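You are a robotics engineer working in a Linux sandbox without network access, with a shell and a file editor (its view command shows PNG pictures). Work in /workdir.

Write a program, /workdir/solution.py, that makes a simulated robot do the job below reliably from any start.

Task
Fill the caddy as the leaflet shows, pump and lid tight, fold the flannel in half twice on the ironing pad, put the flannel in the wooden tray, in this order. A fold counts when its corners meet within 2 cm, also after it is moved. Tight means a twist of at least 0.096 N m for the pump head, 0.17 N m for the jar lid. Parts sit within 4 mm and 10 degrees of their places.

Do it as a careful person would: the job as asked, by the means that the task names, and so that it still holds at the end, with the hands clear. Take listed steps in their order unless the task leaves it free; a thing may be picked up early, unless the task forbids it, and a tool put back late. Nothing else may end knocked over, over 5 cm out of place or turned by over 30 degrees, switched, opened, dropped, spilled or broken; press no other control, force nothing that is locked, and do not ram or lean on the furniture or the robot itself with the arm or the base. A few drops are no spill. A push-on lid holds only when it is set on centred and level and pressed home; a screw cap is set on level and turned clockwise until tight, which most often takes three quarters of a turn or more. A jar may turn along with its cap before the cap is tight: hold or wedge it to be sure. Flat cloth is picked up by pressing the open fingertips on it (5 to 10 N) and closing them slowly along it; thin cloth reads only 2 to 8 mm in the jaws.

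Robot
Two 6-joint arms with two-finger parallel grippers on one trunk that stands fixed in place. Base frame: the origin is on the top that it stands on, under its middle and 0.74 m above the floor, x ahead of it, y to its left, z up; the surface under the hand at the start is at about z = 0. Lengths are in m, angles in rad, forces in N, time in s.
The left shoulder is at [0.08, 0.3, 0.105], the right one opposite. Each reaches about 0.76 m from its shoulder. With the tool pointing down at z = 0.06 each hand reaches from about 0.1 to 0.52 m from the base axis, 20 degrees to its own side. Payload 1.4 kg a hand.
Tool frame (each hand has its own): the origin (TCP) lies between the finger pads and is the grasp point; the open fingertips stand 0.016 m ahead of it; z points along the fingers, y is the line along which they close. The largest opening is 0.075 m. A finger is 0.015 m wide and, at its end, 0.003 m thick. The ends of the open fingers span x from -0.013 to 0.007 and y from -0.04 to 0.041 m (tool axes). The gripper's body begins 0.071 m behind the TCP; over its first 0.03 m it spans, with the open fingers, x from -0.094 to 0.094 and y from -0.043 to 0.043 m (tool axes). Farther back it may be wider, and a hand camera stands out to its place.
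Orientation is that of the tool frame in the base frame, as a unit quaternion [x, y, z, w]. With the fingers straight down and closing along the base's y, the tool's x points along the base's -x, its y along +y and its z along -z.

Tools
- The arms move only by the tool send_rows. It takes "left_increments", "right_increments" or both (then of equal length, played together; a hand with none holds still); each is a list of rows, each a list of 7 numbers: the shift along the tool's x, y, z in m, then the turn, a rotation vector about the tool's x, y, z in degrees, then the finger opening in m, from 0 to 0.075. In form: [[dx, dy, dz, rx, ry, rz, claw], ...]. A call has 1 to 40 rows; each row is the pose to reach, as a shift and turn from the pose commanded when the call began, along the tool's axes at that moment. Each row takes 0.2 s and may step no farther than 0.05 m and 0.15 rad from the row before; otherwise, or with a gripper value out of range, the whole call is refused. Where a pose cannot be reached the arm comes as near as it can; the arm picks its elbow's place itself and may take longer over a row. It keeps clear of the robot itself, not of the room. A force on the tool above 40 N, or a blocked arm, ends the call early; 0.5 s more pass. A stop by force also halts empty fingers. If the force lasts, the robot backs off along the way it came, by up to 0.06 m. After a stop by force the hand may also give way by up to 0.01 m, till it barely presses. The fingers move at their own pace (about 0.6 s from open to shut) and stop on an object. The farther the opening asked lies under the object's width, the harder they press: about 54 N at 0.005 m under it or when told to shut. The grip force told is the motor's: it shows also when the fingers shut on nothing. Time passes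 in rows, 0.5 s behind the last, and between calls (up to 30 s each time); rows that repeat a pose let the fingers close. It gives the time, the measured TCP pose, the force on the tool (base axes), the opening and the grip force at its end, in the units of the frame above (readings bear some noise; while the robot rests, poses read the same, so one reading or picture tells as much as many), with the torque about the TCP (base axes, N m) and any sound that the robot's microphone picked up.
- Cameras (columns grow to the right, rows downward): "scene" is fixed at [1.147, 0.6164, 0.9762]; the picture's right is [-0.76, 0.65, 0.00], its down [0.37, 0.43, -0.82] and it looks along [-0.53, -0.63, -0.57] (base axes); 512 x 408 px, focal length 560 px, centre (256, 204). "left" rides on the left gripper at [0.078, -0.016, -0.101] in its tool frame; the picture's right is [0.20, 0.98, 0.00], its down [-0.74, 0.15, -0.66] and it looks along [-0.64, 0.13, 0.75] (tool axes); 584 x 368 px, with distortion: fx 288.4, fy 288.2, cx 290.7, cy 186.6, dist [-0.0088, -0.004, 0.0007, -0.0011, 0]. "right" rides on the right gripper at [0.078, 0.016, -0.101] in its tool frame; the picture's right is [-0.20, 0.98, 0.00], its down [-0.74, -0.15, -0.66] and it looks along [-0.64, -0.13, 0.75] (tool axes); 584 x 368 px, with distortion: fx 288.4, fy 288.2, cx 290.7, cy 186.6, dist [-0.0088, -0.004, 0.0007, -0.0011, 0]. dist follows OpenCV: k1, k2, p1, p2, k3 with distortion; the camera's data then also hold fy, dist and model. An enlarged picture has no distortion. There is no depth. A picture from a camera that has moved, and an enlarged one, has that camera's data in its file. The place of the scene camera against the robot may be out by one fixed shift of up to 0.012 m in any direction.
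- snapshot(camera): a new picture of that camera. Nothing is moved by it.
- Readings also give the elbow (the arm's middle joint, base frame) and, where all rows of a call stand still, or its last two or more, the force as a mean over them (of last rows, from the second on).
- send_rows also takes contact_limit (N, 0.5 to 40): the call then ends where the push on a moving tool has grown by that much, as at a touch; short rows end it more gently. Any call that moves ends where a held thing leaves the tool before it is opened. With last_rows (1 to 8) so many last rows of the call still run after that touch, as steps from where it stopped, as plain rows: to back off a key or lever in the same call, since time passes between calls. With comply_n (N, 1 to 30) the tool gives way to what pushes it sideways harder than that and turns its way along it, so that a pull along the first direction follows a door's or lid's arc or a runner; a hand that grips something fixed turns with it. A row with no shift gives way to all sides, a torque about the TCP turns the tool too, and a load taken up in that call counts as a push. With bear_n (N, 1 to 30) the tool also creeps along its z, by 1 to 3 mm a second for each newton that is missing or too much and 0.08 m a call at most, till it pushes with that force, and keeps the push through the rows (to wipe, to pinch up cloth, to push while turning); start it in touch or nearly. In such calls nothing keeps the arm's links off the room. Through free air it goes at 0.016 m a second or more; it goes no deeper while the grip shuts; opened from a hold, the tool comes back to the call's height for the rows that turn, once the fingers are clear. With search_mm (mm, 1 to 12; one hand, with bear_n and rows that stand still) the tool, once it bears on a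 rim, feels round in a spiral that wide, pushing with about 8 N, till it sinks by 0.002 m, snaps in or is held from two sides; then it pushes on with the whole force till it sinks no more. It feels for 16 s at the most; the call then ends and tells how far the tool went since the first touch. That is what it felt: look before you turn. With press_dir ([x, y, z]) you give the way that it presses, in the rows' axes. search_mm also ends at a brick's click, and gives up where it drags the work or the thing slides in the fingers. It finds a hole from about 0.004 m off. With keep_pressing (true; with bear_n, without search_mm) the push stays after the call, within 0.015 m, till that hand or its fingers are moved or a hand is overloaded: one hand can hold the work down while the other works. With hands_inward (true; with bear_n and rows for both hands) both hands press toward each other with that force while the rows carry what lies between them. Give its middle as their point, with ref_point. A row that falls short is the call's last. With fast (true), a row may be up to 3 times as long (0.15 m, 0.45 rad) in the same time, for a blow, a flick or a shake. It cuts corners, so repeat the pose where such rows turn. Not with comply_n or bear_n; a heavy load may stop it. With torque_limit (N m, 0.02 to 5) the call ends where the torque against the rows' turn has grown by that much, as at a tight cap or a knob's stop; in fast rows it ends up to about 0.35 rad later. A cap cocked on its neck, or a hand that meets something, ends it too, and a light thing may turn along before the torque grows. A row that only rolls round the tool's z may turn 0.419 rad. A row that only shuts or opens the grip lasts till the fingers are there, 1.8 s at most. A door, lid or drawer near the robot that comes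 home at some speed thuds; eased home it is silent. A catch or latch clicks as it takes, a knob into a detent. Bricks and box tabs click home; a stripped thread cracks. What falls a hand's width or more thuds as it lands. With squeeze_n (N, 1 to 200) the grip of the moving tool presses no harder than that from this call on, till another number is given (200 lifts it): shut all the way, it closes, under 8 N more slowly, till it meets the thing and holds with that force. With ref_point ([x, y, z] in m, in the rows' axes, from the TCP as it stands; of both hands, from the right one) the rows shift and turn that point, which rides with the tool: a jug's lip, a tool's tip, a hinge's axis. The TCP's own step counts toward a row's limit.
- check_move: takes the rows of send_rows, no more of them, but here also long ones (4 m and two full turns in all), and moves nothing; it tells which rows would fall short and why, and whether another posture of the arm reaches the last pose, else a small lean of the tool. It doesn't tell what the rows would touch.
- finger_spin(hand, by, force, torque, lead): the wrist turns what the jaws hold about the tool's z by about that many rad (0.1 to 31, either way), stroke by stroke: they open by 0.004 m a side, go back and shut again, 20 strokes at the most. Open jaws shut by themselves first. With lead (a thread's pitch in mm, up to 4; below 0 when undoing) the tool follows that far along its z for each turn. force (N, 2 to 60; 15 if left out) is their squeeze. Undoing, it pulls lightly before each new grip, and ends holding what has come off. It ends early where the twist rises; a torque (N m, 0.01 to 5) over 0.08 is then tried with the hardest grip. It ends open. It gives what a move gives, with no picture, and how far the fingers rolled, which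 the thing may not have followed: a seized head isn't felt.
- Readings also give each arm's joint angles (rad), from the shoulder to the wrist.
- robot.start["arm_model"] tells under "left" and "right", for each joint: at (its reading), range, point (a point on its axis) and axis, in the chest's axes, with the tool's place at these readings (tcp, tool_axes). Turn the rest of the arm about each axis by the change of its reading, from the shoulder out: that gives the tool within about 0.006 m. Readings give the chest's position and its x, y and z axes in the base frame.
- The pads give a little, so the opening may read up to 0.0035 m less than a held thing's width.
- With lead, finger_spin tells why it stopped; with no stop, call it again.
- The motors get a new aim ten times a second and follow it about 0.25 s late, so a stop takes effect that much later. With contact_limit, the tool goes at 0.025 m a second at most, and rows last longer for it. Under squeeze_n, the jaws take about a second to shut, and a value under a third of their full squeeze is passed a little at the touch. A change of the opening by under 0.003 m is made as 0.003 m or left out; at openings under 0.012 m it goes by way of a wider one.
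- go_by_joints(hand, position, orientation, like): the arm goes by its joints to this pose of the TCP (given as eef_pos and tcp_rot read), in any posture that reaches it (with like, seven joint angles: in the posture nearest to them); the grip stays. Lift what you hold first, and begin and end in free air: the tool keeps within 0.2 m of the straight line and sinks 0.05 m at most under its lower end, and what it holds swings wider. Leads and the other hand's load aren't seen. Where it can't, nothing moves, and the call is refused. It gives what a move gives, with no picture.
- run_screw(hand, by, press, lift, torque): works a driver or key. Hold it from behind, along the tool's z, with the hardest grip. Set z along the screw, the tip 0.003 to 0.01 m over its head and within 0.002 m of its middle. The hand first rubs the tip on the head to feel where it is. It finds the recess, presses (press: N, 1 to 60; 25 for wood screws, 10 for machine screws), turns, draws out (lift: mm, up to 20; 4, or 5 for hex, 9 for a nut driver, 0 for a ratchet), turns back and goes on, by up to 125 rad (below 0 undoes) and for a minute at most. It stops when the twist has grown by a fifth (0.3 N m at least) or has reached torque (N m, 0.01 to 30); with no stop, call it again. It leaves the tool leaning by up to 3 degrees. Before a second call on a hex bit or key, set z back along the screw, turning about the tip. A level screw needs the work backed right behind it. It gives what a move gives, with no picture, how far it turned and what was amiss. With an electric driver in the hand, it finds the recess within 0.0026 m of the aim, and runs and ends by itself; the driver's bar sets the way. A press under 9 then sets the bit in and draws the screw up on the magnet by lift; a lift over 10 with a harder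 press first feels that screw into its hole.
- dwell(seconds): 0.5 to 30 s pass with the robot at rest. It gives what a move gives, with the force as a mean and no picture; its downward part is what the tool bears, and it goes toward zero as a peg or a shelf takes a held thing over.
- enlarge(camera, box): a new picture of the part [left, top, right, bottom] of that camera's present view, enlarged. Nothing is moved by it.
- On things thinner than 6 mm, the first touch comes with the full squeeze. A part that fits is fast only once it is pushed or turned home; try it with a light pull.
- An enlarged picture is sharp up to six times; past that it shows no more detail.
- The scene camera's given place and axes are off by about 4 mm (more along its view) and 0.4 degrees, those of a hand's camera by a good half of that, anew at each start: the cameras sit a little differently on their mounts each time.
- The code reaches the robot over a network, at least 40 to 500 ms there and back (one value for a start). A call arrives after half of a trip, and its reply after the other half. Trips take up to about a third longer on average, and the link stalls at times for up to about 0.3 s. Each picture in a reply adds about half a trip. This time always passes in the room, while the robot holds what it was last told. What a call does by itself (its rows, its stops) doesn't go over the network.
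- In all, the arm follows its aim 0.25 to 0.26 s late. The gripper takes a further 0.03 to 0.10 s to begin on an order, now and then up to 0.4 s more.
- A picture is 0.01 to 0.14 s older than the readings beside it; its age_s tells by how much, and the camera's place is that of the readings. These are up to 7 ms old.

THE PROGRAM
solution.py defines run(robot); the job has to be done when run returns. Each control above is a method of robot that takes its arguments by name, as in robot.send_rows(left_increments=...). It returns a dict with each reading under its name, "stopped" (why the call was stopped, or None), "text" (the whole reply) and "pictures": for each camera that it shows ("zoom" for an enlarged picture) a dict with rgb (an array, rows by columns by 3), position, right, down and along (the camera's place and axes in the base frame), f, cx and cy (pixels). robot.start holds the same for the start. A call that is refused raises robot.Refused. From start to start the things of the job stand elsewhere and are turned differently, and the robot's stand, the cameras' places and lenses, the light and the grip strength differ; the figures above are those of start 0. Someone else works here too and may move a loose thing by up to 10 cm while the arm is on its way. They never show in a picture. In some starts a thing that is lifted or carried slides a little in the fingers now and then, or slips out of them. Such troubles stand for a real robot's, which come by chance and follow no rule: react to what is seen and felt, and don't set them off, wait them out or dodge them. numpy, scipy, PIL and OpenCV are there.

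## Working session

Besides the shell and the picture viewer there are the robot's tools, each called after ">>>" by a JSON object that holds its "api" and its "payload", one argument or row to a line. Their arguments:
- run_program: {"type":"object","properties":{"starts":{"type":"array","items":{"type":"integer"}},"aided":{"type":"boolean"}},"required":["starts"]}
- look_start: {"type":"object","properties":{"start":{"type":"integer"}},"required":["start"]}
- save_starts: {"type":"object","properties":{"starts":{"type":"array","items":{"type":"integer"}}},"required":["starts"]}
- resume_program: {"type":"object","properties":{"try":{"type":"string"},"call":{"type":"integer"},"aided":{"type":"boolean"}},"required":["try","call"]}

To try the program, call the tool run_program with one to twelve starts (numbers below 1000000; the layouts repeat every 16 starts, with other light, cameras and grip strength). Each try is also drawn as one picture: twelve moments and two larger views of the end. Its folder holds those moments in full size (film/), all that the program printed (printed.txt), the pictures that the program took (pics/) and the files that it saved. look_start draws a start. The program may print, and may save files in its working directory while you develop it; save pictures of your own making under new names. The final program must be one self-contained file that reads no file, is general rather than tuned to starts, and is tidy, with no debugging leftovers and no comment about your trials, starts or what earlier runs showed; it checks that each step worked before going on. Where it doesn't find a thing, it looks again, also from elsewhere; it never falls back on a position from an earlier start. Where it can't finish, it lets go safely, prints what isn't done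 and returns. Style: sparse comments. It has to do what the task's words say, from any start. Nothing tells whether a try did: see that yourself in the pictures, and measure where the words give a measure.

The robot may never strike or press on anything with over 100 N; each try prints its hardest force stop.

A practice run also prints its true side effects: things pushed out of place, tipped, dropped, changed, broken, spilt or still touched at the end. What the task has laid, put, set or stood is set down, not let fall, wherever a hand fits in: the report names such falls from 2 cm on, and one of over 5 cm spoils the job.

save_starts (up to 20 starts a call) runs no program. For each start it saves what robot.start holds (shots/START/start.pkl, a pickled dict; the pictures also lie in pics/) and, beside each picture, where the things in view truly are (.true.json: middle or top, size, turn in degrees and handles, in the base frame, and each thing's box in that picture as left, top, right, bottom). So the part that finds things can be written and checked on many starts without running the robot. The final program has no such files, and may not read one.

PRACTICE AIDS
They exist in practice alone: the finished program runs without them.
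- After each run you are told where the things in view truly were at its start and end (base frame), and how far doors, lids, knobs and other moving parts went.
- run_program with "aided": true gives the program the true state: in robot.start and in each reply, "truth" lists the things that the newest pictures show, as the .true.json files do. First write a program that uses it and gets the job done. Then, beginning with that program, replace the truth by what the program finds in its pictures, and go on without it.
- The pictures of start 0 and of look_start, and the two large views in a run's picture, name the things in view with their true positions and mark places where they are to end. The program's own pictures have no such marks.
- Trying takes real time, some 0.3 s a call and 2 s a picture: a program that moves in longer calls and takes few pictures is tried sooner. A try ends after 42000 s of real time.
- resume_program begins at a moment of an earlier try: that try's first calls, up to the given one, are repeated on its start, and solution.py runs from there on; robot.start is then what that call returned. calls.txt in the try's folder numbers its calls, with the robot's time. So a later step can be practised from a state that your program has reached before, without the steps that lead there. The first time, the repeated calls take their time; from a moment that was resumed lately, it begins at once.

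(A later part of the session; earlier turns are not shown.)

```bash
cd /workdir; wc -l src/*.py; cat dev/mk.sh; ls dev runs | head -120
```

```text
  107 src/p1_geo.py
  253 src/p2_shapes.py
  123 src/p3_view.py
  242 src/p4_map.py
  350 src/p5_arm.py
  172 src/p6_eyes.py
  302 src/p7_job.py
  257 src/p8_cloth.py
   10 src/p9_run.py
 1816 total
#!/bin/bash
cd /workdir; cat src/p*.py "$@" > solution.py; python -c "import ast;ast.parse(open('solution.py').read())"
dev:
a.png
all_right.png
all_scene.png
b.png
base0.py
c.png
c1.py
c10.py
c11.py
c2.py
c3.py
c4.py
c5.py
c6.py
c7.py
c8.py
c9.py
cam3.npy
ck.py
d1.py
devutil.py
e1.py
e2.py
e3.py
e4.py
e5.py
ed.py
fit_0.pkl
fit_2.pkl
fit_3.pkl
fit_8.pkl
fit_9.pkl
g2.py
g3.py
g4.py
grid.py
h1.py
h2.py
k1.py
k2.py
k3.py
kin.py
last.sh
lib.py
m1.py
m2.py
m3.py
m4.py
m5.py
m6.py
m7.py
m8.py
meas.py
mk.sh
o1.txt
o2.txt
plot.py
r1.py
r2.py
res.sh
s.jpg
sh.py
sheet.py
shim.py
sim.py
sim2.py
sub.py
t.png
t1.py
t2.py
t3.py
t4.py
t5.py
t6.py
t7.py
t8.py
t9.py
v.png
v1.png
vis0.py
x1.py
x2.py
x3.py
x4.py
x5.py
x6.py
x7.py
x8.py
x9.py
xa.py
xb.py
xc.py
xd.py
xe.py
xf.py
xg.py
xh.py
xr.py

runs:
002_start3
003_start3
004_start3
005_start0
005_start2
005_start8
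005_start9
006_start2
007_start16
007_start17
007_start18
007_start20
007_start22
007_start25
007_start26
007_start28
007_start30
007_start31
008_start2
```

```bash
cd /workdir; cat src/p7_job.py
```

```text
# ---------------------------------------------------------------- the caddy

PITCHES = np.arange(0, 61, 7.5) * DEG
APPROACH = 45 * MM
GOOD_GAP = 8 * MM
CAPS = {'pump': 0.096, 'lid': 0.17}
Grip = namedtuple('Grip', 'merit tool way pitch side width')


def grip_on(height, yaw, pitch):
    """The tool, in a part's frame, with the fingertips at a height over its foot."""
    return shift(np.multiply.outer(height + 5 * np.cos(pitch) + 6 * np.sin(pitch), MM * Z)) @ aimed(yaw, pitch) @ shift(-TIP)


class Caddy:
    """Takes the parts to their places with one hand."""

    def __init__(self, world, eyes, arm):
        self.world, self.eyes, self.arm = world, eyes, arm

    def look(self, focus=None):
        close = self.eyes.bench() if focus is None else self.eyes.around(focus, 0.06)
        return self.eyes.look([self.eyes.hand(self.arm), close])

    def vantages(self):
        middle = place_of(self.world['caddy']) * [1, 1, 0]
        for x, y, z, yaw in ((0.08, 0.33, 0.18, -55), (0.06, 0.1, 0.19, -30), (0.15, 0.18, 0.19, -70), (0.05, 0, 0.18, -15)):
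            poses = shift(middle + (x, y, z)) @ aimed(yaw * DEG, PITCHES)
            able = self.arm.clearance(poses, OPEN) > MARGIN
            if able.any():
                yield poses[able.argmax()]

    def survey(self):
        world, eyes, arm = self.world, self.eyes, self.arm
        eyes.find_caddy()
        views = [eyes.bench(), View(arm.reply['pictures'][arm.name], arm.lens)]
        world.fit(views, world.align(views[1]))
        eyes.find_furniture(eyes.whole)
        eyes.find_parts(views[:1])
        world.fit(views + [eyes.whole])
        for pose in self.vantages():
            arm.go(pose)
            views = [eyes.bench(), eyes.hand(arm)]
            eyes.look(views)
            eyes.forget_doubtful(views)
            whole = eyes.scene()
            eyes.find_furniture(whole)
            eyes.find_parts(views)
            eyes.find_parts(views[:1])
            eyes.look(views + [whole])
            if all(name in world.things for name in SHAPES):
                return
        raise Trouble('not found: ' + ', '.join(name for name in SHAPES if name not in world.things))

    def best_grip(self, name, poses, pitch, side, spare, lift):
        """Over a part's poses and the turns that make no difference, the grip that has most room."""
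        part, period = PARTS[name], SHAPES[name].period % (2 * np.pi)
        yaws = np.arange(0, 2 * np.pi - 0.01, period or 7.5 * DEG) + (1 - side) * np.pi / 2
        tools = (poses.reshape(-1, 1, 4, 4) @ grip_on(part.grip, yaws, pitch)).reshape(-1, 4, 4)
        if name == 'pump' and self.world.parent[name] == 'block':
            tools = tools[nozzle_is_free(inv(poses) @ tools)]
        return self.best_of(name, tools, pitch, side, min(part.widths[side] * MM + 2 * spare, OPEN), lift)

    def best_of(self, name, tools, pitch, side, width, lift):
        allow = {name: 1, PARTS[name].base: 4 * MM}
        room = self.arm.joints(raised(tools[:, None], np.array([0, lift])))[1].min(1)
        able = np.flatnonzero(room > 0.05)
        if not len(able):
            return Grip(-1, None, None, pitch, side, width)
        near = self.arm.clearance(raised(tools[able], 4 * MM), width, allow)
        order = np.argsort(-np.minimum(near, GOOD_GAP) - 0.1 * near - 6 * MM * np.minimum(room[able], 0.4))[:6]
        near, tools, room = near[order], tools[able[order]], room[able[order]]
        ways = unit(Z - np.array([0, 0.7, 9])[:, None] * tools[:, None, :3, 2])
        steps = shift(ways[:, :, None] * APPROACH * np.array([[0.4], [0.7], [1]]))
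        gaps = np.minimum(self.arm.clearance(steps @ tools[:, None, None], width, allow).min(-1), near[:, None])
        merit = np.minimum(gaps, GOOD_GAP) + 0.1 * gaps + (6 * np.minimum(room, 0.4)[:, None] - 3 * pitch - [0, 0.2, 0.4]) * MM
        i, j = np.unravel_index(merit.argmax(), merit.shape)
        return Grip(merit[i, j], tools[i], ways[i, j], pitch, side, width)

    def taking(self, name, poses, pitch, side):
        return self.best_grip(name, poses, pitch, side, 6 * MM, (55 if name == 'pump' else 15) * MM)

    def leaving(self, name, poses, pitch, side):
        return self.best_grip(name, poses, pitch, side, 3.5 * MM, (PARTS[name].depth + 22) * MM)

    def seat(self, name):
        T = self.world[PARTS[name].base] @ seat_of(name)
        return upright(T)

    def plan(self, name):
        """The grip to take a part with, and the spot to set it down on first if no grip gets it home."""
        kinds = [(pitch, side) for side in range(len(PARTS[name].widths)) for pitch in PITCHES]
        takes = [self.taking(name, upright(self.world[name]), *kind) for kind in kinds]
        leaves = [self.leaving(name, self.seat(name), *kind) for kind in kinds]
        take, leave = max(zip(takes, leaves), key=lambda pair: sum(np.sort([grip.merit for grip in pair]) * (1, 0.2)))
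        direct = min(take.merit, leave.merit)
        if direct < 4 * MM:
            for skew in (0, 10 * DEG, 18 * DEG):
                if skew and SHAPES[name].period == np.pi:
                    turned = upright(self.world[name]) @ turn(Z, np.array([-skew, skew]))
                    takes += [self.best_grip(name, turned, *kind, 9 * MM, 15 * MM) for kind in kinds]
                first = max(takes, key=lambda grip: grip.merit)
                if first.merit > 6 * MM:
                    break
            merit, spot = self.spot(name, first, [grip for grip in leaves if grip.merit > max(direct + MM, 0)])
            if min(merit, first.merit) > max(direct + MM, 0):
                return first, spot
        if direct < 0:
            raise Trouble('there is no room to handle the ' + name)
        return take, None

    def spot(self, name, first, seconds):
        """A free spot among the parts where one grip can be changed for another."""
        spots = shift(RANDOM.uniform((0.08, -0.17, 0), (0.26, 0.17, 0), (2500, 3))) @ upright(self.world['caddy'])
        spots = spots @ turn(Z, RANDOM.uniform(0, np.pi, len(spots)))
        footprint = SHAPES[name].skin[::4] * [1, 1, 0] + 15 * MM * Z
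        spots = spots[self.world.distance(carry(spots, footprint), {name: 1}).min(1) > 9 * MM]
        best = -1, None
        for second in seconds:
            yaws = np.pi * np.arange(2) + (1 - second.side) * np.pi / 2
            tools = raised(spots[:, None] @ grip_on(PARTS[name].grip, yaws, second.pitch), APPROACH)
            for T in spots[self.arm.joints(tools)[1].max(1) > 0.05][:30]:
                merit = second.merit + 3 * MM
                for grip in (second, first):
                    merit = min(merit, self.taking(name, T, grip.pitch, grip.side).merit) if merit > best[0] else merit
                best = (merit, T) if merit > best[0] else best
        return best

    def grasp(self, name, grip):
        """Closes the fingers on the part, unless it turns out to stand elsewhere."""
        world, arm, part = self.world, self.arm, PARTS[name]
        tool = inv(upright(world[name])) @ grip.tool
        arm.claw = grip.width
        arm.go(shift(APPROACH * grip.way) @ grip.tool)
        if self.look():
            return False
        arm.glide(shift(14 * MM * grip.way) @ upright(world[name]) @ tool, 8 * MM)
        if self.look(world[name]):
            self.withdraw(name)
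            return False
        goal = upright(world[name]) @ tool
        arm.glide(goal, 3 * MM, trust=0.8)
        if arm.miss(goal) > 2 * MM:
            arm.steal_up(goal, 1.5 * MM, tries=2)
        arm.jaws(0, part.squeeze)
        if not part.widths[grip.side] * MM - 5 * MM < arm.width < grip.width - 7 * MM:
            arm.jaws(grip.width)
            self.withdraw(name)
            self.look()
            return False
        held = inv(arm.pose) @ world[name]
        skew = wrap(np.arctan2(held[1, 1], held[1, 0]), np.pi / 2) * (SHAPES[name].period == np.pi)
        held = held @ turn(Z, 0.7 * skew)
        held[1, 3] -= carry(held, part.grip * MM * Z[None])[0, 1]
        world.set(name, held, spread(1, (1, 1, 1 + abs(skew) / DEG / 2)), arm.name)
        arm.held = name
        return True

    def pick(self, name, grip):
        if not self.grasp(name, grip):
            return False
        if not self.arm.glide(raised(self.arm.pose, (58 if name == 'pump' else 20) * MM), 15 * MM):
            raise Trouble('the %s did not come up' % name)
        return True

    def holding(self, T):
        """The tool poses that put the held part at T."""
        return T @ inv(self.world.value[self.arm.held])

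    def bring(self, part, target):
        """Carries the held part to its target and lowers it until it rests there."""
        arm = self.arm
        for _ in range(3):
            arm.go(self.holding(raised(target(), (part.depth + 16) * MM)))
            if not self.look():
                break
        if part.depth > part.rim:
            arm.glide(self.holding(raised(target(), (part.depth + 5) * MM)), 5 * MM)
            self.look(target())
            arm.glide(self.holding(raised(target(), (part.depth + 2) * MM)), trust=0.8)
        for attempt in range(6):
            if self.lower(part, target, RANDOM.normal(size=3) * [1, 1, 0] * min(0.4 * attempt, 1.2)):
                return
            arm.glide(self.holding(raised(target(), (part.rim + 12) * MM)), 6 * MM, trust=0)
        raise Trouble('the %s does not go into its place' % arm.held)

    def lower(self, part, target, aside, funnel=1):
        """Dips one edge of the part past the rim, draws it against the rim's side and then levels it."""
        world, arm, name = self.world, self.arm, self.arm.held
        lean = funnel * min(8 * DEG, 4 / max(abs(part.radius), 1)) * bool(part.rim)
        dip = lean * abs(part.radius)

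        def tool(lead, ahead, height, share):
            p = aside + funnel * np.sign(part.radius) * ahead * lead + (part.rim + height) * Z
            return self.holding(target() @ shift(p * MM) @ turn(np.cross(Z, lead), share * lean))

        def room(lead):
            T = tool(lead, 0, 1, 1)
            return (min(arm.clearance(T, arm.width, {part.base: 4 * MM}), GOOD_GAP)
                    + 20 * MM * min(arm.joints(raised(T, 0.015))[1], 0.25))

        def height():
            return (inv(target()) @ world[name])[2, 3] / MM

        lead = max(unit(np.array([(1., 1, 0), (1, -1, 0), (-1, 1, 0), (-1, -1, 0)])), key=room)
        start, foot = (-2, dip + 4, 1), place_of(world.value[name])
        arm.glide(raised(tool(lead, *start), 5 * MM), 8 * MM)
        for attempt in range(4):
            self.look(target())
            if attempt and arm.miss(tool(lead, *start), foot) < (0.8 if part.rim else 1.5) * MM:
                break
            arm.steal_up(tool(lead, *start), 0.7 * MM, foot, 3)
        keys = np.array([start, (-2, 0.5, 1), (2.5, -1, 1), (1, -3, 0.3), (0, -4, 0)]) if part.rim else np.array([start, (0, 0, 0)])
        rows = np.transpose([np.interp(np.arange(1, 3 * len(keys) - 2) / 3, range(len(keys)), key) for key in keys.T])
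        arm.follow([tool(lead, *row) for row in rows], 0.9)
        aim = part.rim + keys[-1, 1]
        while aim > -2.5 and height() - aim < 4:
            aim = max(aim - 3.5, -2.5)
            arm.follow([tool(lead, 0, aim - part.rim + above, 0) for above in (1.5, 0)], 0)
        self.look(target())
        return height() < (part.rim - 3 if name in CAPS else 2.5)

    def release(self, name, grip, base):
        world, arm = self.world, self.arm
        arm.jaws(grip.width)
        T, arm.held = upright(world[name]), None
        T[2, 3] = max(self.seat(name)[2, 3], T[2, 3] * (name in CAPS)) if base else 0
        world.put(name, T, spread((1.5, 1.5, 1.5), (2, 2, 2)) if base else spread((2, 2, 0.03), (0.02, 0.02, 3)), base)
        self.withdraw(name)
        self.look(T)

    def withdraw(self, name):
        T = self.arm.pose
        way = self.best_of(name, T[None], 0, 0, self.arm.width, 0).way
        move({self.arm: [shift(APPROACH * (-T[:3, 2] if way is None else way)) @ T]}, 10 * MM)

    def twist(self, angle, force):
        """Turns the held cap clockwise while bearing down on it; tells the twist that it took."""
        world, arm = self.world, self.arm
        cap = world[arm.held]
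        axis = shift(place_of(self.seat(arm.held)) * [1, 1, 0] + cap[2, 3] * Z) @ turn(Z, yaw_of(cap))
        ramp = np.linspace(0, 1, 4 + int(force / 4))[1:]
        path = paced(self.holding(axis @ turn(Z, np.linspace(0, -angle, 200))), angle=0.085)
        start = self.holding(cap @ small(np.outer(ramp, between(cap, axis))))
        point = place_of(axis) + (PARTS[arm.held].grip + 8) * MM * Z
        if not arm.bear(np.vstack([start, path]), point, force * np.r_[ramp, np.ones(len(path))]):
            raise Trouble('the hand was stopped while turning the %s: %s' % (arm.held, arm.halted))
        self.loaded = arm.wrench(point), arm.reply, arm.q - arm.joints(path[-1])[0], getattr(self, 'probe', int)()
        arm.bear(path[[-1] * len(ramp)], point, force * (1 - ramp))
        return -self.loaded[0][5]

    def sweep(self, name, pitches, gripped=False):
        """The grip on a seated cap from which the hand can turn it farthest, and how far."""
        T, yaws = shift(place_of(self.seat(name))), np.arange(-180, 180, 5) * DEG
        width, best = (70 if name == 'pump' else 62) * MM, (0, None)
        for pitch in pitches:
            tools = T @ grip_on(PARTS[name].grip, yaws, pitch)
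            gap = self.arm.clearance(tools, width, {name: 1, PARTS[name].base: 4 * MM})
            clear = (gap > 5 * MM) & (self.arm.joints(raised(tools, 4 * MM))[1] > 0.06)
            free = nozzle_is_free(inv(self.world[name]) @ tools) if name == 'pump' and not gripped else clear
            lift = (PARTS[name].depth + 22) * MM if gripped else 0
            for i in sorted(np.flatnonzero(clear & free), key=lambda i: -np.argmin(clear[i::-1])):
                angle = 5 * DEG * (np.argmin(clear[i::-1]) - 1)
                grip = self.best_of(name, tools[i:i + 1], pitch, 0, width, lift) if angle > best[0] else None
                if grip and grip.merit > 4 * MM:
                    best = angle, grip
        return best

    def facing(self, name, place, grip):
        """The target for the held part, turned about its axis to suit the grip."""
        spin = yaw_of(inv(place()) @ grip.tool @ self.world.value[name])
        spin -= wrap(spin, np.pi) * (SHAPES[name].period == np.pi)
        return lambda: place() @ turn(Z, spin)

    def install(self, name):
        part = PARTS[name]
        for _ in range(8):
            take, spot = self.plan(name)
            if not self.pick(name, take):
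                continue
            if spot is not None:
                leave = self.leaving(name, spot, take.pitch, take.side)
                self.bring(part._replace(depth=0, rim=0, radius=0), self.facing(name, lambda: spot, leave))
                self.release(name, leave, None)
                continue
            leave = self.leaving(name, self.seat(name), take.pitch, take.side)
            if name in CAPS:
                angle, leave = self.sweep(name, [take.pitch], True)
            self.bring(part, self.facing(name, lambda: self.seat(name), leave))
            if name in CAPS:
                return self.screw(name, angle, leave)
            return self.release(name, leave, part.base)
        raise Trouble('the %s is not in its place' % name)


def nozzle_is_free(tools):
    """Whether fingers that hold the pump's collar, at these poses in its frame, keep off its nozzle."""
    P = carry(inv(tools), np.linspace(12, 28, 5)[:, None] * MM * X + 35.5 * MM * Z) / MM
    P[..., 1] = abs(P[..., 1]) - 15.3
    return np.min([convex(piece)(P) for piece in FINGER], axis=(0, 2)) > 6
```

```bash
cd /workdir; cat src/p6_eyes.py
```

```text
# ---------------------------------------------------------------- looking

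# In the leaflet's order; mm. A part sinks into its base by depth, the last stretch (rim) as a close fit of that
# radius, which is negative where it goes over its base. The fingertips hold it at grip over its foot.
Part = namedtuple('Part', 'base seat depth rim radius grip widths squeeze')
PARTS = {
    'bottle': Part('caddy', (0, WELLS[0], 6), 12, 12, 25, 40, [50], 40),
    'pump': Part('bottle', (0, 0, 87), 58, 11, -12, 4, [30.6], 35),
    'jar': Part('caddy', (0, WELLS[1], 6), 12, 12, 25, 16, [50], 40),
    'lid': Part('jar', (0, 0, 32), 10, 10, -24, 3.5, [52], 40),
    'holder': Part('caddy', (0, WELLS[2], 6), 12, 12, 25, 15.5, [50], 35),
    'dish': Part('caddy', (0, 101.7, 6), 7, 7, 47, 8.5, [55], 35),
    'rest': Part('dish', (0, 0, 10.5), 5.5, 5.5, 40, 7.5, [45], 25),
    'tealight': Part('holder', (0, 0, 26), 7, 7, 19, 8, [38], 12),
    'soap': Part('rest', (0, 0, 16), 0, 0, 0, 4, [42, 65], 15),
    'shade': Part('holder', (0, 0, 27), 14, 6, -23, 26, [51], 20)}
LOOSE = ['bottle', 'lid', 'dish', 'rest', 'holder', 'tealight', 'jar', 'soap', 'block', 'shade']
NOZZLE = np.flatnonzero(np.isclose(abs(SHAPES['pump'].radii), 3.2 * MM))
SURE = 0.55


def seat_of(name):
    """The part's place in its base's frame."""
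    return shift(np.array(PARTS[name].seat) * MM) @ turn(Z, 90 * DEG * (name == 'dish'))


class Eyes:
    """Takes pictures and keeps the map up to date with them."""

    def __init__(self, robot, world):
        self.robot, self.world, self.leaflet_seen = robot, world, False
        self.whole = View(robot.start['pictures']['scene'], 'scene')
        world.set('scene', self.whole.T, spread(8, 0.4))

    def zoom(self, points):
        self.whole.T = self.world['scene']
        uv = self.whole.project(np.array(points))
        half = max((np.ptp(uv, axis=0) / self.whole.size).max(), 1 / 6) * self.whole.size / 2
        half = np.minimum(half, self.whole.size / 2)
        middle = np.clip((uv.min(0) + uv.max(0)) / 2, half, self.whole.size - half)
        reply = self.robot.enlarge(camera='scene', box=np.r_[middle - half, middle + half].tolist())
        return View(reply['pictures']['zoom'], 'scene')

    def around(self, T, reach, height=0.06):
        return self.zoom(place_of(T) + [[x, y, z] for x in (-reach, reach) for y in (-reach, reach) for z in (0, height)])

    def scene(self):
        return View(self.robot.snapshot(camera='scene')['pictures']['scene'], 'scene')

    def bench(self):
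        """The caddy and the parts in front of it."""
        middle = place_of(self.world['caddy']) * [1, 1, 0]
        points = [place_of(self.world[name]) for name in LOOSE if name in self.world.things]
        if len(points) < len(LOOSE):
            points += [middle + (0.29, y, 0) for y in (-0.15, 0.15)]
        points += [middle + (0, y, 0) for y in (-0.1, 0.1)]
        return self.zoom([p + corner for p in points for corner in ((0.05, 0.05, 0), (0.05, -0.05, 0), (-0.05, 0.05, 0.06),
                                                                    (-0.05, -0.05, 0.06))])

    def hand(self, arm):
        picture = self.robot.snapshot(camera=arm.name)['pictures'][arm.name]
        arm.read(lens_pose(picture) @ inv(arm.mount))
        return View(picture, arm.lens)

    @staticmethod
    def agreement(views, names):
        """The share of the visible edge points of these things that lie on edges, and how much of them is visible."""
        matches = [view.match[name] for view in views for name in names if name in view.match]
        count = sum(map(len, matches))
        return sum(m.sum() for m in matches) / max(count, 1), count / sum(len(SHAPES[name].points) for name in names)

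    def fit(self, views):
        """Fits the map to the views; where a hand's camera isn't where it was expected, finds it first."""
        world, state = self.world, self.world.state()
        world.fit(views)
        for arm in world.arms.values():
            for view in views:
                fixed = [name for name in world.things if name not in (arm.held, 'leaflet')]
                if view.camera == arm.lens and self.agreement([view], fixed)[0] < 0.55:
                    first, merit = world.state(), self.agreement([view], fixed)[0]
                    world.restore(state)
                    world.loosen(arm.name + ' play', spread(2, 0.7))
                    world.fit(views, world.align(view))
                    if self.agreement([view], fixed)[0] < merit + 0.05:
                        world.restore(state)
                        world.fit(views)

    def look(self, views):
        """Updates the map; returns the things that are no longer where they were."""
        world = self.world
        for name in world.things:
            world.loosen(name, spread(0.7, 1) if world.parent[name] in world.arms else spread((0.1, 0.1, 0), (0, 0, 0.05)))
        state = world.state()
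        self.fit(views)
        moved = {}
        for name in world.things:
            share, seen = self.agreement(views, [name])
            if name != 'leaflet' and seen > 0.12 and share < 0.42:
                here = world.search(name, views, world[name][None], np.zeros(6))[1]
                T, merit = self.relocate(name, views)
                if merit > max(here + 0.12 * len(views), 0.4 * len(views)):
                    moved[name] = T
        if moved:
            world.restore(state)
            for name, T in moved.items():
                parent = world.parent[name]
                world.put(name, T, spread(2, 3) if parent else spread((3, 3, 0.03), (0.02, 0.02, 4)), parent)
            self.fit(views)
        return [name for name in moved if world.parent[name] is None]

    def relocate(self, name, views):
        world = self.world
        if world.parent[name] is None:
            return world.search_table(name, views, world[name], 0.12, 0.5 if name == 'flannel' else np.pi)
        scatter = np.r_[[3 * MM] * 3, [7 * DEG] * 2, 7 * DEG * (SHAPES[name].period > 0)]
        return world.search(name, views, world[name] @ small(RANDOM.normal(size=(900, 6)) * scatter), scatter / 2)

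    def find(self, name, views, about, reach, swing=np.pi, sure=SURE):
        T, merit = self.world.search_table(name, views, about, reach, swing)
        if merit > sure:
            self.world.set(name, T, ON_TABLE)
        return merit > sure

    def find_caddy(self):
        world = self.world
        for reach in (0.25, 0.25, 0.4, 0.4, 0.6, 0.6):
            T = world.search_table('caddy', [self.whole], shift([0.25, -0.55, 0]), reach)[0]
            close = self.around(T, 0.16, 0.02)
            guesses = T @ turn(Z, np.pi * (np.arange(200) % 2)) @ small(RANDOM.normal(size=(200, 6)) * [3, 3, 0, 0, 0, 10] * MM)
            T, merit = world.search('caddy', [close], guesses, (4 * MM, 4 * MM, 0, 0, 0, 0.02))
            if merit > 0.4:
                world.set('caddy', T, ON_TABLE)
                world.fit([self.whole, close])
                return
            self.whole = self.scene()
        raise Trouble('the caddy is not in sight')

    def find_furniture(self, view):
        world, anywhere = self.world, shift([0.25, -0.1, 0])
        if 'flannel' not in world.things:
            self.find('flannel', [view], anywhere, 0.5, 0.5)
        if 'pad' not in world.things and 'flannel' in world.things:
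            self.find('pad', [view], world['flannel'], 0.04, 0.2, 0.3)
        if 'tray' not in world.things:
            self.find('tray', [view], anywhere, 0.5)
        if not self.leaflet_seen:
            behind = world['caddy'] @ shift(-0.17 * X)
            self.leaflet_seen = self.find('leaflet', [view], behind @ shift(-0.03 * X), 0.16, 0.4)
            if not self.leaflet_seen:
                world.set('leaflet', behind, ON_TABLE)

    def find_parts(self, views):
        world = self.world
        for name in LOOSE:
            if name not in world.things:
                self.find(name, views, shift(0.1 * X) @ world['caddy'], 0.35, sure=SURE * len(views) ** 0.5)
        if 'block' in world.things and 'pump' not in world.things:
            ahead = wrap(yaw_of(world['block']), np.pi / 2) - yaw_of(world['block'])
            world.set('pump', shift(54 * MM * Z) @ turn(Z, ahead), spread(0.7, (0.3, 0.3, 3)), 'block')

    def forget_doubtful(self, views):
        for name in LOOSE:
            if name in self.world.things and any(share < 0.42 and seen > 0.2 for share, seen in (
                    self.agreement([view], [name]) for view in views)):
                self.world.forget(name)

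    def find_nozzle(self, views):
        world = self.world
        T, merit = world.search('pump', views, world['pump'] @ turn(Z, np.arange(0, 2 * np.pi, 0.02)), (0, 0, 0, 0, 0, 0.1), NOZZLE)
        parent = world.parent['pump']
        world.put('pump', T, spread(0.7, (0.5, 0.5, 5)), parent)
        return merit
```

```bash
cd /workdir; cat src/p5_arm.py
```

```text
# ---------------------------------------------------------------- the arms

FINGER_SKIN = np.vstack([skin(piece, step) for piece, step in zip(FINGER, (4, 8, 16))])
FINGER_SLACK = np.interp(FINGER_SKIN[:, 2], (-0.06, 0), (3 * MM, 0))
LINK_SKINS = [(joint, skin(piece, 28)) for joint, piece in LINKS[2:]]
TIP = np.array([-1, 0, 11]) * MM
END = np.array([-1, 0, 16]) * MM
OPEN = 0.075
MARGIN = 10 * MM


class Arm:
    """Kinematics with the learnt errors of the readings, and moves given as true tool poses."""

    AXES = (Z, Y, Y, Y, X, Z)
    STIFFNESS = np.array([80, 80, 80, 10, 10, 10])

    def __init__(self, robot, name, world):
        self.robot, self.name, self.world, self.lens = robot, name, world, name + ' lens'
        self.claw, self.gripping, self.held, self.q = OPEN, False, None, None
        self.measure(robot.start['arm_model'][name], np.array(robot.start['chest position']))
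        side = 1 if name == 'right' else -1
        self.body = [np.array(piece) * MM for piece in hand_pieces(side)]
        self.body_skin = np.vstack([skin(piece, 14) for piece in hand_pieces(side)])
        world.arms[name] = self
        world.set(name + ' base', turn(Y, -1.2 * DEG), spread((8, 6, 5), (0.4, 0.3, 0.4)))
        world.set(name + ' offsets', np.zeros(6), np.diag((np.array([0.8, 0.8, 1.8, 2.5, 2.5, 2.8]) * DEG) ** 2))
        world.set(name + ' sag', np.array([0, 0.07, 0, 0.5, 0.08, 0]) * DEG,
                  np.diag((np.array([0.01, 0.03, 0.1, 0.2, 0.15, 0.01]) * DEG) ** 2))
        world.set(name + ' play', np.eye(4), spread(0.6, 0.12))
        self.take(robot.start)
        self.command = self.reading
        self.mount = inv(self.reading) @ lens_pose(robot.start['pictures'][name])
        world.set(self.lens, self.mount, spread((2, 2, 3), 0.2), name)

    def measure(self, model, chest):
        used = [0, 1, 3, 4, 5, 6]
        point, axis = np.array(model['point'])[used] + chest, np.array(model['axis'])[used]
        tool = frame(Rotation.from_matrix(np.array(model['tool_axes']).T), np.array(model['tcp']) + chest)
        self.foot = np.r_[point[0, :2], point[1, 2]]
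        self.lengths = (norm(point[1] - self.foot), norm(point[2] - point[1]), norm(point[3] - point[2]),
                        norm(np.cross(point[4] - point[3], axis[4])))
        self.wrist = carry(inv(tool), point[4:5] + axis[4] * ((point[3] - point[4]) @ axis[4]))[0] * [1, 0, 1]
        q = self.solve(tool)
        sign = np.sign([F[:3, :3] @ a @ b for F, a, b in zip(self.frames(q), self.AXES, axis)])
        reach = np.array(model['range'])[used] - np.array(model['at'])[used, None]
        self.limits = np.sort(q[:, None] + sign[:, None] * reach)
        self.limits[2, 0] = 0.12

    def frames(self, q):
        out, upper, fore, link = self.lengths
        steps = self.foot, out * X, upper * Z, fore * Z, link * Z, 0 * Z
        T, frames = np.eye(4), []
        for step, axis, angle in zip(steps, self.AXES, np.moveaxis(q, -1, 0)):
            T = T @ shift(step) @ turn(axis, angle)
            frames.append(T)
        return frames + [T @ shift(-self.wrist)]

    def solve(self, T):
        out, upper, fore, link = self.lengths
        W = place_of(T @ shift(self.wrist)) - self.foot
        bearing = np.arctan2(W[..., 1], W[..., 0])
        R = turn(Z, -bearing) @ T
        lean = np.arctan2(R[..., 0, 2], R[..., 2, 2]) % (2 * np.pi)
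        r = np.hypot(W[..., 0], W[..., 1]) - out - link * np.sin(lean)
        h = W[..., 2] - link * np.cos(lean)
        elbow = np.arccos(np.clip((r * r + h * h - upper ** 2 - fore ** 2) / (2 * upper * fore), -1, 1))
        shoulder = np.arctan2(r, h) - np.arctan2(fore * np.sin(elbow), upper + fore * np.cos(elbow))
        return np.stack([bearing, shoulder, elbow, lean - shoulder - elbow, -np.arcsin(np.clip(R[..., 1, 2], -1, 1)),
                         np.arctan2(R[..., 1, 0], R[..., 1, 1])], -1)

    @staticmethod
    def load(q):
        """Rough torque of the arm's weight at each joint."""
        a, b, c = np.moveaxis(np.cumsum(q[..., 1:4], -1), -1, 0)
        wrist = np.sin(c) * (1.1 + 0.55 * np.cos(q[..., 4]))
        elbow = wrist + 5.1 * np.sin(b)
        return np.stack([0 * a, elbow + 8.3 * np.sin(a), elbow, wrist, -0.55 * np.cos(c) * np.sin(q[..., 4]), 0 * a], -1)

    def bend(self, q):
        return self.world.value[self.name + ' offsets'] + self.world.value[self.name + ' sag'] * self.load(q)

    def true_frames(self, q):
        return [self.world.value[self.name + ' base'] @ F for F in self.frames(q + self.bend(q))]

    def locate(self):
        value, slot = self.world.value, self.world.slot
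        frames = self.true_frames(self.q)
        T = frames[-1] @ value[self.name + ' play']
        screws = np.array([adjoint(F)[:, 3:] @ axis for F, axis in zip(frames, self.AXES)]).T
        J = np.zeros((6, len(self.world.cov)))
        for part, block in (('base', adjoint(value[self.name + ' base'])), ('offsets', screws),
                            ('sag', screws * self.load(self.q)), ('play', adjoint(T))):
            J[:, slot[self.name + ' ' + part]] = block
        return T, J

    @property
    def pose(self):
        return self.locate()[0]

    @property
    def tip(self):
        return tips(self.pose)

    @property
    def halted(self):
        return self.reply['stopped'] or 'out of reach' in self.reply['text'] and 'out of reach'

    def tool(self, q):
        return self.true_frames(q)[-1] @ self.world.value[self.name + ' play']

    def joints(self, T):
        """The joint readings that put the tool truly at T, and how far they keep from their limits."""
        value = self.world.value
        true = self.solve(inv(value[self.name + ' base']) @ T @ inv(value[self.name + ' play']))
        q = true - self.bend(true - self.bend(true))
        room = np.minimum(q - self.limits[:, 0], self.limits[:, 1] - q).min(-1)
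        return q, np.minimum(room, true[..., 2] - self.limits[2, 0])

    @staticmethod
    def fingers(T, width):
        return [T @ np.diag([1, side, 1, 1]) @ shift(width / 2 * Y) for side in (1, -1)]

    def pieces(self, own=False):
        T = self.pose
        pieces = [carry(F, np.array(piece) * MM) for F in self.fingers(T, self.width) for piece in FINGER]
        if own:
            return pieces + [carry(T, self.body[0])]
        frames = self.true_frames(self.q)
        return pieces + [carry(T, piece) for piece in self.body] + [carry(frames[j], piece * MM) for j, piece in LINKS]

    def take(self, reply):
        self.reply = reply
        self.width = reply[self.name + '_gripper_width']
        self.read(frame(Rotation.from_quat(reply[self.name + '_tcp_rot']), reply[self.name + '_eef_pos']))

    def read(self, reading):
        self.reading, q = reading, self.solve(reading)
        if self.q is not None:
            moved = np.minimum(abs(q - self.q).max() / 0.3, 1)
            self.world.loosen(self.name + ' play', moved * spread(0.5, 0.1))
        self.q = q

    def clearance(self, T, width, allow=None, load=None):
        """For each tool pose, the gap between the arm and all things; below zero where it can't reach."""
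        poses = T.reshape(-1, 4, 4)
        q, room = self.joints(poses)
        gap, able = np.minimum(room, 0) - FAR, np.flatnonzero(room > 0.02)
        hand = [carry(F, FINGER_SKIN) for F in self.fingers(np.eye(4), width)] + [self.body_skin]
        slack = [FINGER_SLACK, FINGER_SLACK, np.full(len(self.body_skin), 4 * MM)]
        if load is not None:
            hand, slack = hand + [load], slack + [np.zeros(len(load))]
        slack = np.concatenate(slack + [np.full(len(points), 8 * MM) for _, points in LINK_SKINS])
        for first in range(0, len(able), 300):
            some = able[first:first + 300]
            frames = self.true_frames(q[some])
            P = [carry(poses[some], np.vstack(hand))] + [carry(frames[j], points) for j, points in LINK_SKINS]
            gap[some] = (self.world.distance(np.concatenate(P, 1), allow or {}, self) - slack).min(1)
        return gap.reshape(T.shape[:-2])

    def sweep(self, a, b, shares):
        return self.tool(a + np.outer(shares, b - a))

    def within_reach(self, path):
        """The path with the hand swung out about its fingertips as far as the joints need it."""
        def swung(angles):
            axes = unit(np.cross(tips(path) - self.foot, Z)) * angles[..., None]
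            return posed(small(np.concatenate([0 * axes, axes], -1)) @ path, tips(path))

        angles = np.arange(0, 52, 2)[:, None] * DEG + np.zeros(len(path))
        need = angles[(np.minimum(self.joints(swung(angles))[1], 0.2) - 0.02 * angles).argmax(0), 0]
        gone = np.r_[0, np.cumsum(norm(np.diff(tips(path), axis=0), axis=1))]
        return swung((need - 4 * abs(gone[:, None] - gone)).max(1))

    def route(self, goal):
        """A clear way to the goal: the shortest through a random road map, checked edge by edge."""
        load = carry(self.world.value[self.held], SHAPES[self.held].skin) if self.held else None
        width = self.width if self.gripping else max(self.width, self.claw)
        ends = np.array([self.pose, goal])
        marks = np.array([[0, 0, 0.016], [0.09, 0, -0.11], [-0.09, 0, -0.08]])
        least = np.clip(self.clearance(ends, width, load=load), -FAR, MARGIN) - MM

        def lacks(T):
            away = norm(carry(T, marks)[:, None] - carry(ends, marks), axis=-1).max(-1)
            need = np.minimum((least + 0.15 * away).min(1), MARGIN)
            free = self.clearance(T, width, load=load)
            return (np.where(free > -FAR, free, np.where(away.min(1) < 0.02, FAR, -1)) < need)

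        def steps(a, b):
            T = carry(self.sweep(a, b, np.linspace(0, 1, 9)), marks)
            return int(norm(np.diff(T, axis=0), axis=-1).max(1).sum() / (12 * MM)) + 2

        nodes, verdicts = np.array([self.q, self.joints(goal)[0]]), {}
        for count in (0, 60, 200, 500):
            share = RANDOM.uniform(-0.3, 1.3, (count, 1)).clip(0, 1)
            q = RANDOM.uniform(0.2, 1, (count, 1)) * RANDOM.normal(0, (0.2, 0.15, 0.2, 0.25, 0.15, 0.5), (count, 6))
            q[:, 1] -= RANDOM.uniform(0.1, 0.5, count)
            if not count:
                share, q = np.repeat([[0], [0.5], [1]], 4, 0), np.outer(np.tile([0.1, 0.2, 0.3, 0.42], 3), -np.eye(6)[1])
            q = np.clip(q + nodes[0] + share * (nodes[1] - nodes[0]), self.limits[:, 0] + 0.1, self.limits[:, 1] - 0.1)
            T = self.true_frames(q)[-1]
            level = tilt_of(T @ self.world.value[self.held]) < 30 * DEG if self.held else True
            nodes = np.vstack([nodes, q[level & ~lacks(T)]])
            cost = norm((nodes[:, None] - nodes) * [2, 2, 1.5, 1, 1, 0.7], axis=-1)
            cost = (cost + 0.15 * cost ** 2 + 0.25) * (1 - np.eye(len(nodes)))
            for (a, b), clear in verdicts.items():
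                cost[a, b] = cost[b, a] = cost[a, b] * clear
            for _ in range(60):
                length, before = dijkstra(cost, indices=1, return_predecessors=True)
                if np.isinf(length[0]):
                    break
                way = [0]
                while way[-1] != 1:
                    way.append(before[way[-1]])
                for a, b in zip(way, way[1:]):
                    if (a, b) not in verdicts:
                        shares = np.linspace(0, 1, steps(nodes[a], nodes[b]) + 1)[1:-1]
                        verdicts[a, b] = not lacks(self.sweep(nodes[a], nodes[b], shares)).any()
                    if not verdicts[a, b]:
                        cost[a, b] = cost[b, a] = 0
                        break
                else:
                    return np.vstack([paced(self.sweep(nodes[a], nodes[b], np.linspace(0, 1, 300)))
                                      for a, b in zip(way, way[1:])])
        raise Trouble('the %s hand finds no clear way' % self.name)

    def rows(self, path, trust=0.3, beyond=0):
        """Rows count from the last command; trust is how much of the present lag behind it is made up for."""
        self.command = self.command @ small(trust * between(self.command, self.reading))
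        steps = between(self.command, self.frames(self.joints(np.array(path))[0] + beyond)[-1])
        return np.c_[steps[:, :3], steps[:, 3:] / DEG, np.full(len(steps), self.claw)].tolist()

    def moved(self, rows, reply, loaded=False):
        self.take(reply)
        self.command = self.command @ small(np.array(rows[-1][:6]) * ([1] * 3 + [DEG] * 3))
        lag = between(self.command, self.reading)
        if self.halted or not loaded and (norm(lag[:3]) > 7 * MM or norm(lag[3:]) > 2 * DEG):
            self.command = self.reading

    def send(self, rows, loaded=False, **options):
        self.moved(rows, self.robot.send_rows(**{self.name + '_increments': rows}, **options), loaded)
        if 'bear_n' in options:
            self.command = self.reading
        return not self.halted

    def follow(self, path, trust=0.3, **options):
        """Sends the poses as rows; tells whether all of them ran."""
        return all(self.send(self.rows(path[i:i + 40], trust * (i == 0)), **options) for i in range(0, len(path), 40))

    def go(self, goal):
        if not self.follow(self.route(goal)):
            raise Trouble('the %s hand was stopped on its way: %s' % (self.name, self.halted))

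    def glide(self, goal, step=0.03, **options):
        return self.follow(paced(straight(self.pose, goal), step), **options)

    def settle(self, goal, point=TIP, within=0.5 * MM, tries=6):
        """Creeps up on a pose against the joints' friction, till a point of the tool is there."""
        for _ in range(tries):
            if self.miss(goal, point) < within and norm(between(self.pose, goal)[3:]) < DEG:
                return
            self.glide(goal, trust=0.8)

    def steal_up(self, goal, within=0.6 * MM, point=TIP, tries=4):
        """Comes down on a pose with every joint always moving the same way, so that their friction can be allowed for."""
        shares = np.array([1, 1, 0.8, 0.6, 0.4, 0.2, 0.07, 0])
        q = self.joints(raised(goal, 7 * MM * shares))[0] + np.outer(shares, (0.01, 0, 0, 0, 0.02, 0.02))
        for trust in (0.5, 1, 0.7, 0.6)[:tries]:
            self.follow(self.tool(q), trust)
            if self.miss(goal, point) < within:
                return

    def miss(self, goal, point=TIP):
        return norm((carry(goal, point[None]) - carry(self.pose, point[None])) * [1, 1, 0.5])

    def press(self, rows, force, **options):
        return self.send(rows, bear_n=force, press_dir=(-self.command[2, :3]).tolist(), **options)

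    def levers(self, q, point):
        """How a point of the tool shifts and turns with each joint."""
        frames = np.stack(self.true_frames(q)[:6], -3)
        axes = (frames[..., :3, :3] @ np.array(self.AXES)[..., None])[..., 0]
        return np.concatenate([np.cross(axes, point - place_of(frames)), axes], -1)

    def bear(self, path, point, forces):
        """Follows the path and presses straight down on a point, by aiming each soft joint beyond its place."""
        beyond = -self.levers(self.joints(path)[0], point)[..., 2] * forces[:, None] / self.STIFFNESS
        return all(self.send(self.rows(path[i:i + 40], 0, beyond[i:i + 40]), True) for i in range(0, len(path), 40))

    def wrench(self, point):
        """The force and torque that the tool puts on a point, going by how far the joints lag."""
        return np.linalg.solve(self.levers(self.q, point), self.STIFFNESS * (self.solve(self.command) - self.q))

    def jaws(self, claw, squeeze=None):
        self.claw, self.gripping = float(min(claw, OPEN)), squeeze is not None
        self.send([[0] * 6 + [self.claw]] * 2, **({'squeeze_n': squeeze} if squeeze else {}))


def straight(A, B):
    return A @ small(np.outer(np.linspace(0, 1, 200), between(A, B)))


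def paced(poses, step=0.035, angle=0.115):
    """Rows out of a dense run of poses, easing in and out."""
    moves = between(poses[:-1], poses[1:])
    gone = np.r_[0, np.cumsum(np.maximum(norm(moves[:, :3], axis=1) / step, norm(moves[:, 3:], axis=1) / angle))]
    n = int(gone[-1]) + 1 + (gone[-1] > 0.3) + (gone[-1] > 1)
    pace = np.minimum(np.minimum(np.arange(1, n + 1), np.arange(n, 0, -1)) / 2, 1)
    index = np.searchsorted(gone, gone[-1] * np.cumsum(pace)[:-1] / pace.sum())
    return poses[np.r_[index, -1]]


def tips(T):
    return carry(T, END[None])[..., 0, :]


def posed(T, tip):
    return shift(tip - tips(T)) @ T


def leaned(T, toward, degrees):
    return posed(turn(np.cross(toward, Z), degrees * DEG) @ T, tips(T))


def through(poses):
    """A dense path on which the fingertips go straight from pose to pose."""
    shares = np.linspace(0, 1, 31)[1:, None]
    return np.vstack([posed(A @ small(shares * between(A, B)), tips(A) + shares * (tips(B) - tips(A)))
                      for A, B in zip(poses, poses[1:])])


def move(ways, step=12 * MM, trust=0.3):
    """Moves the hands together, each through as many poses of its own; tells whether they got there."""
    joints = {arm: np.vstack([arm.q, arm.joints(arm.within_reach(through([arm.pose, *way])))[0]]) for arm, way in ways.items()}
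    twists = np.array([between(arm.tool(q[:-1]), arm.tool(q[1:])) for arm, q in joints.items()])
    gone = np.r_[0, np.cumsum(np.maximum(norm(twists[..., :3], axis=-1) / step, norm(twists[..., 3:], axis=-1) / 0.085).max(0))]
    marks = np.linspace(0, gone[-1], int(gone[-1]) + 2)[1:]
    for first in range(0, len(marks), 40):
        if not play({arm: arm.tool(np.transpose([np.interp(marks[first:first + 40], gone, angle) for angle in q.T]))
                     for arm, q in joints.items()}, trust * (first == 0)):
            return False
    return True


def play(paths, trust=0):
    rows = {arm: arm.rows(path, trust) for arm, path in paths.items()}
    reply = next(iter(rows)).robot.send_rows(**{arm.name + '_increments': rows[arm] for arm in rows})
    for arm in rows:
        arm.moved(rows[arm], reply)
    return not arm.halted
```

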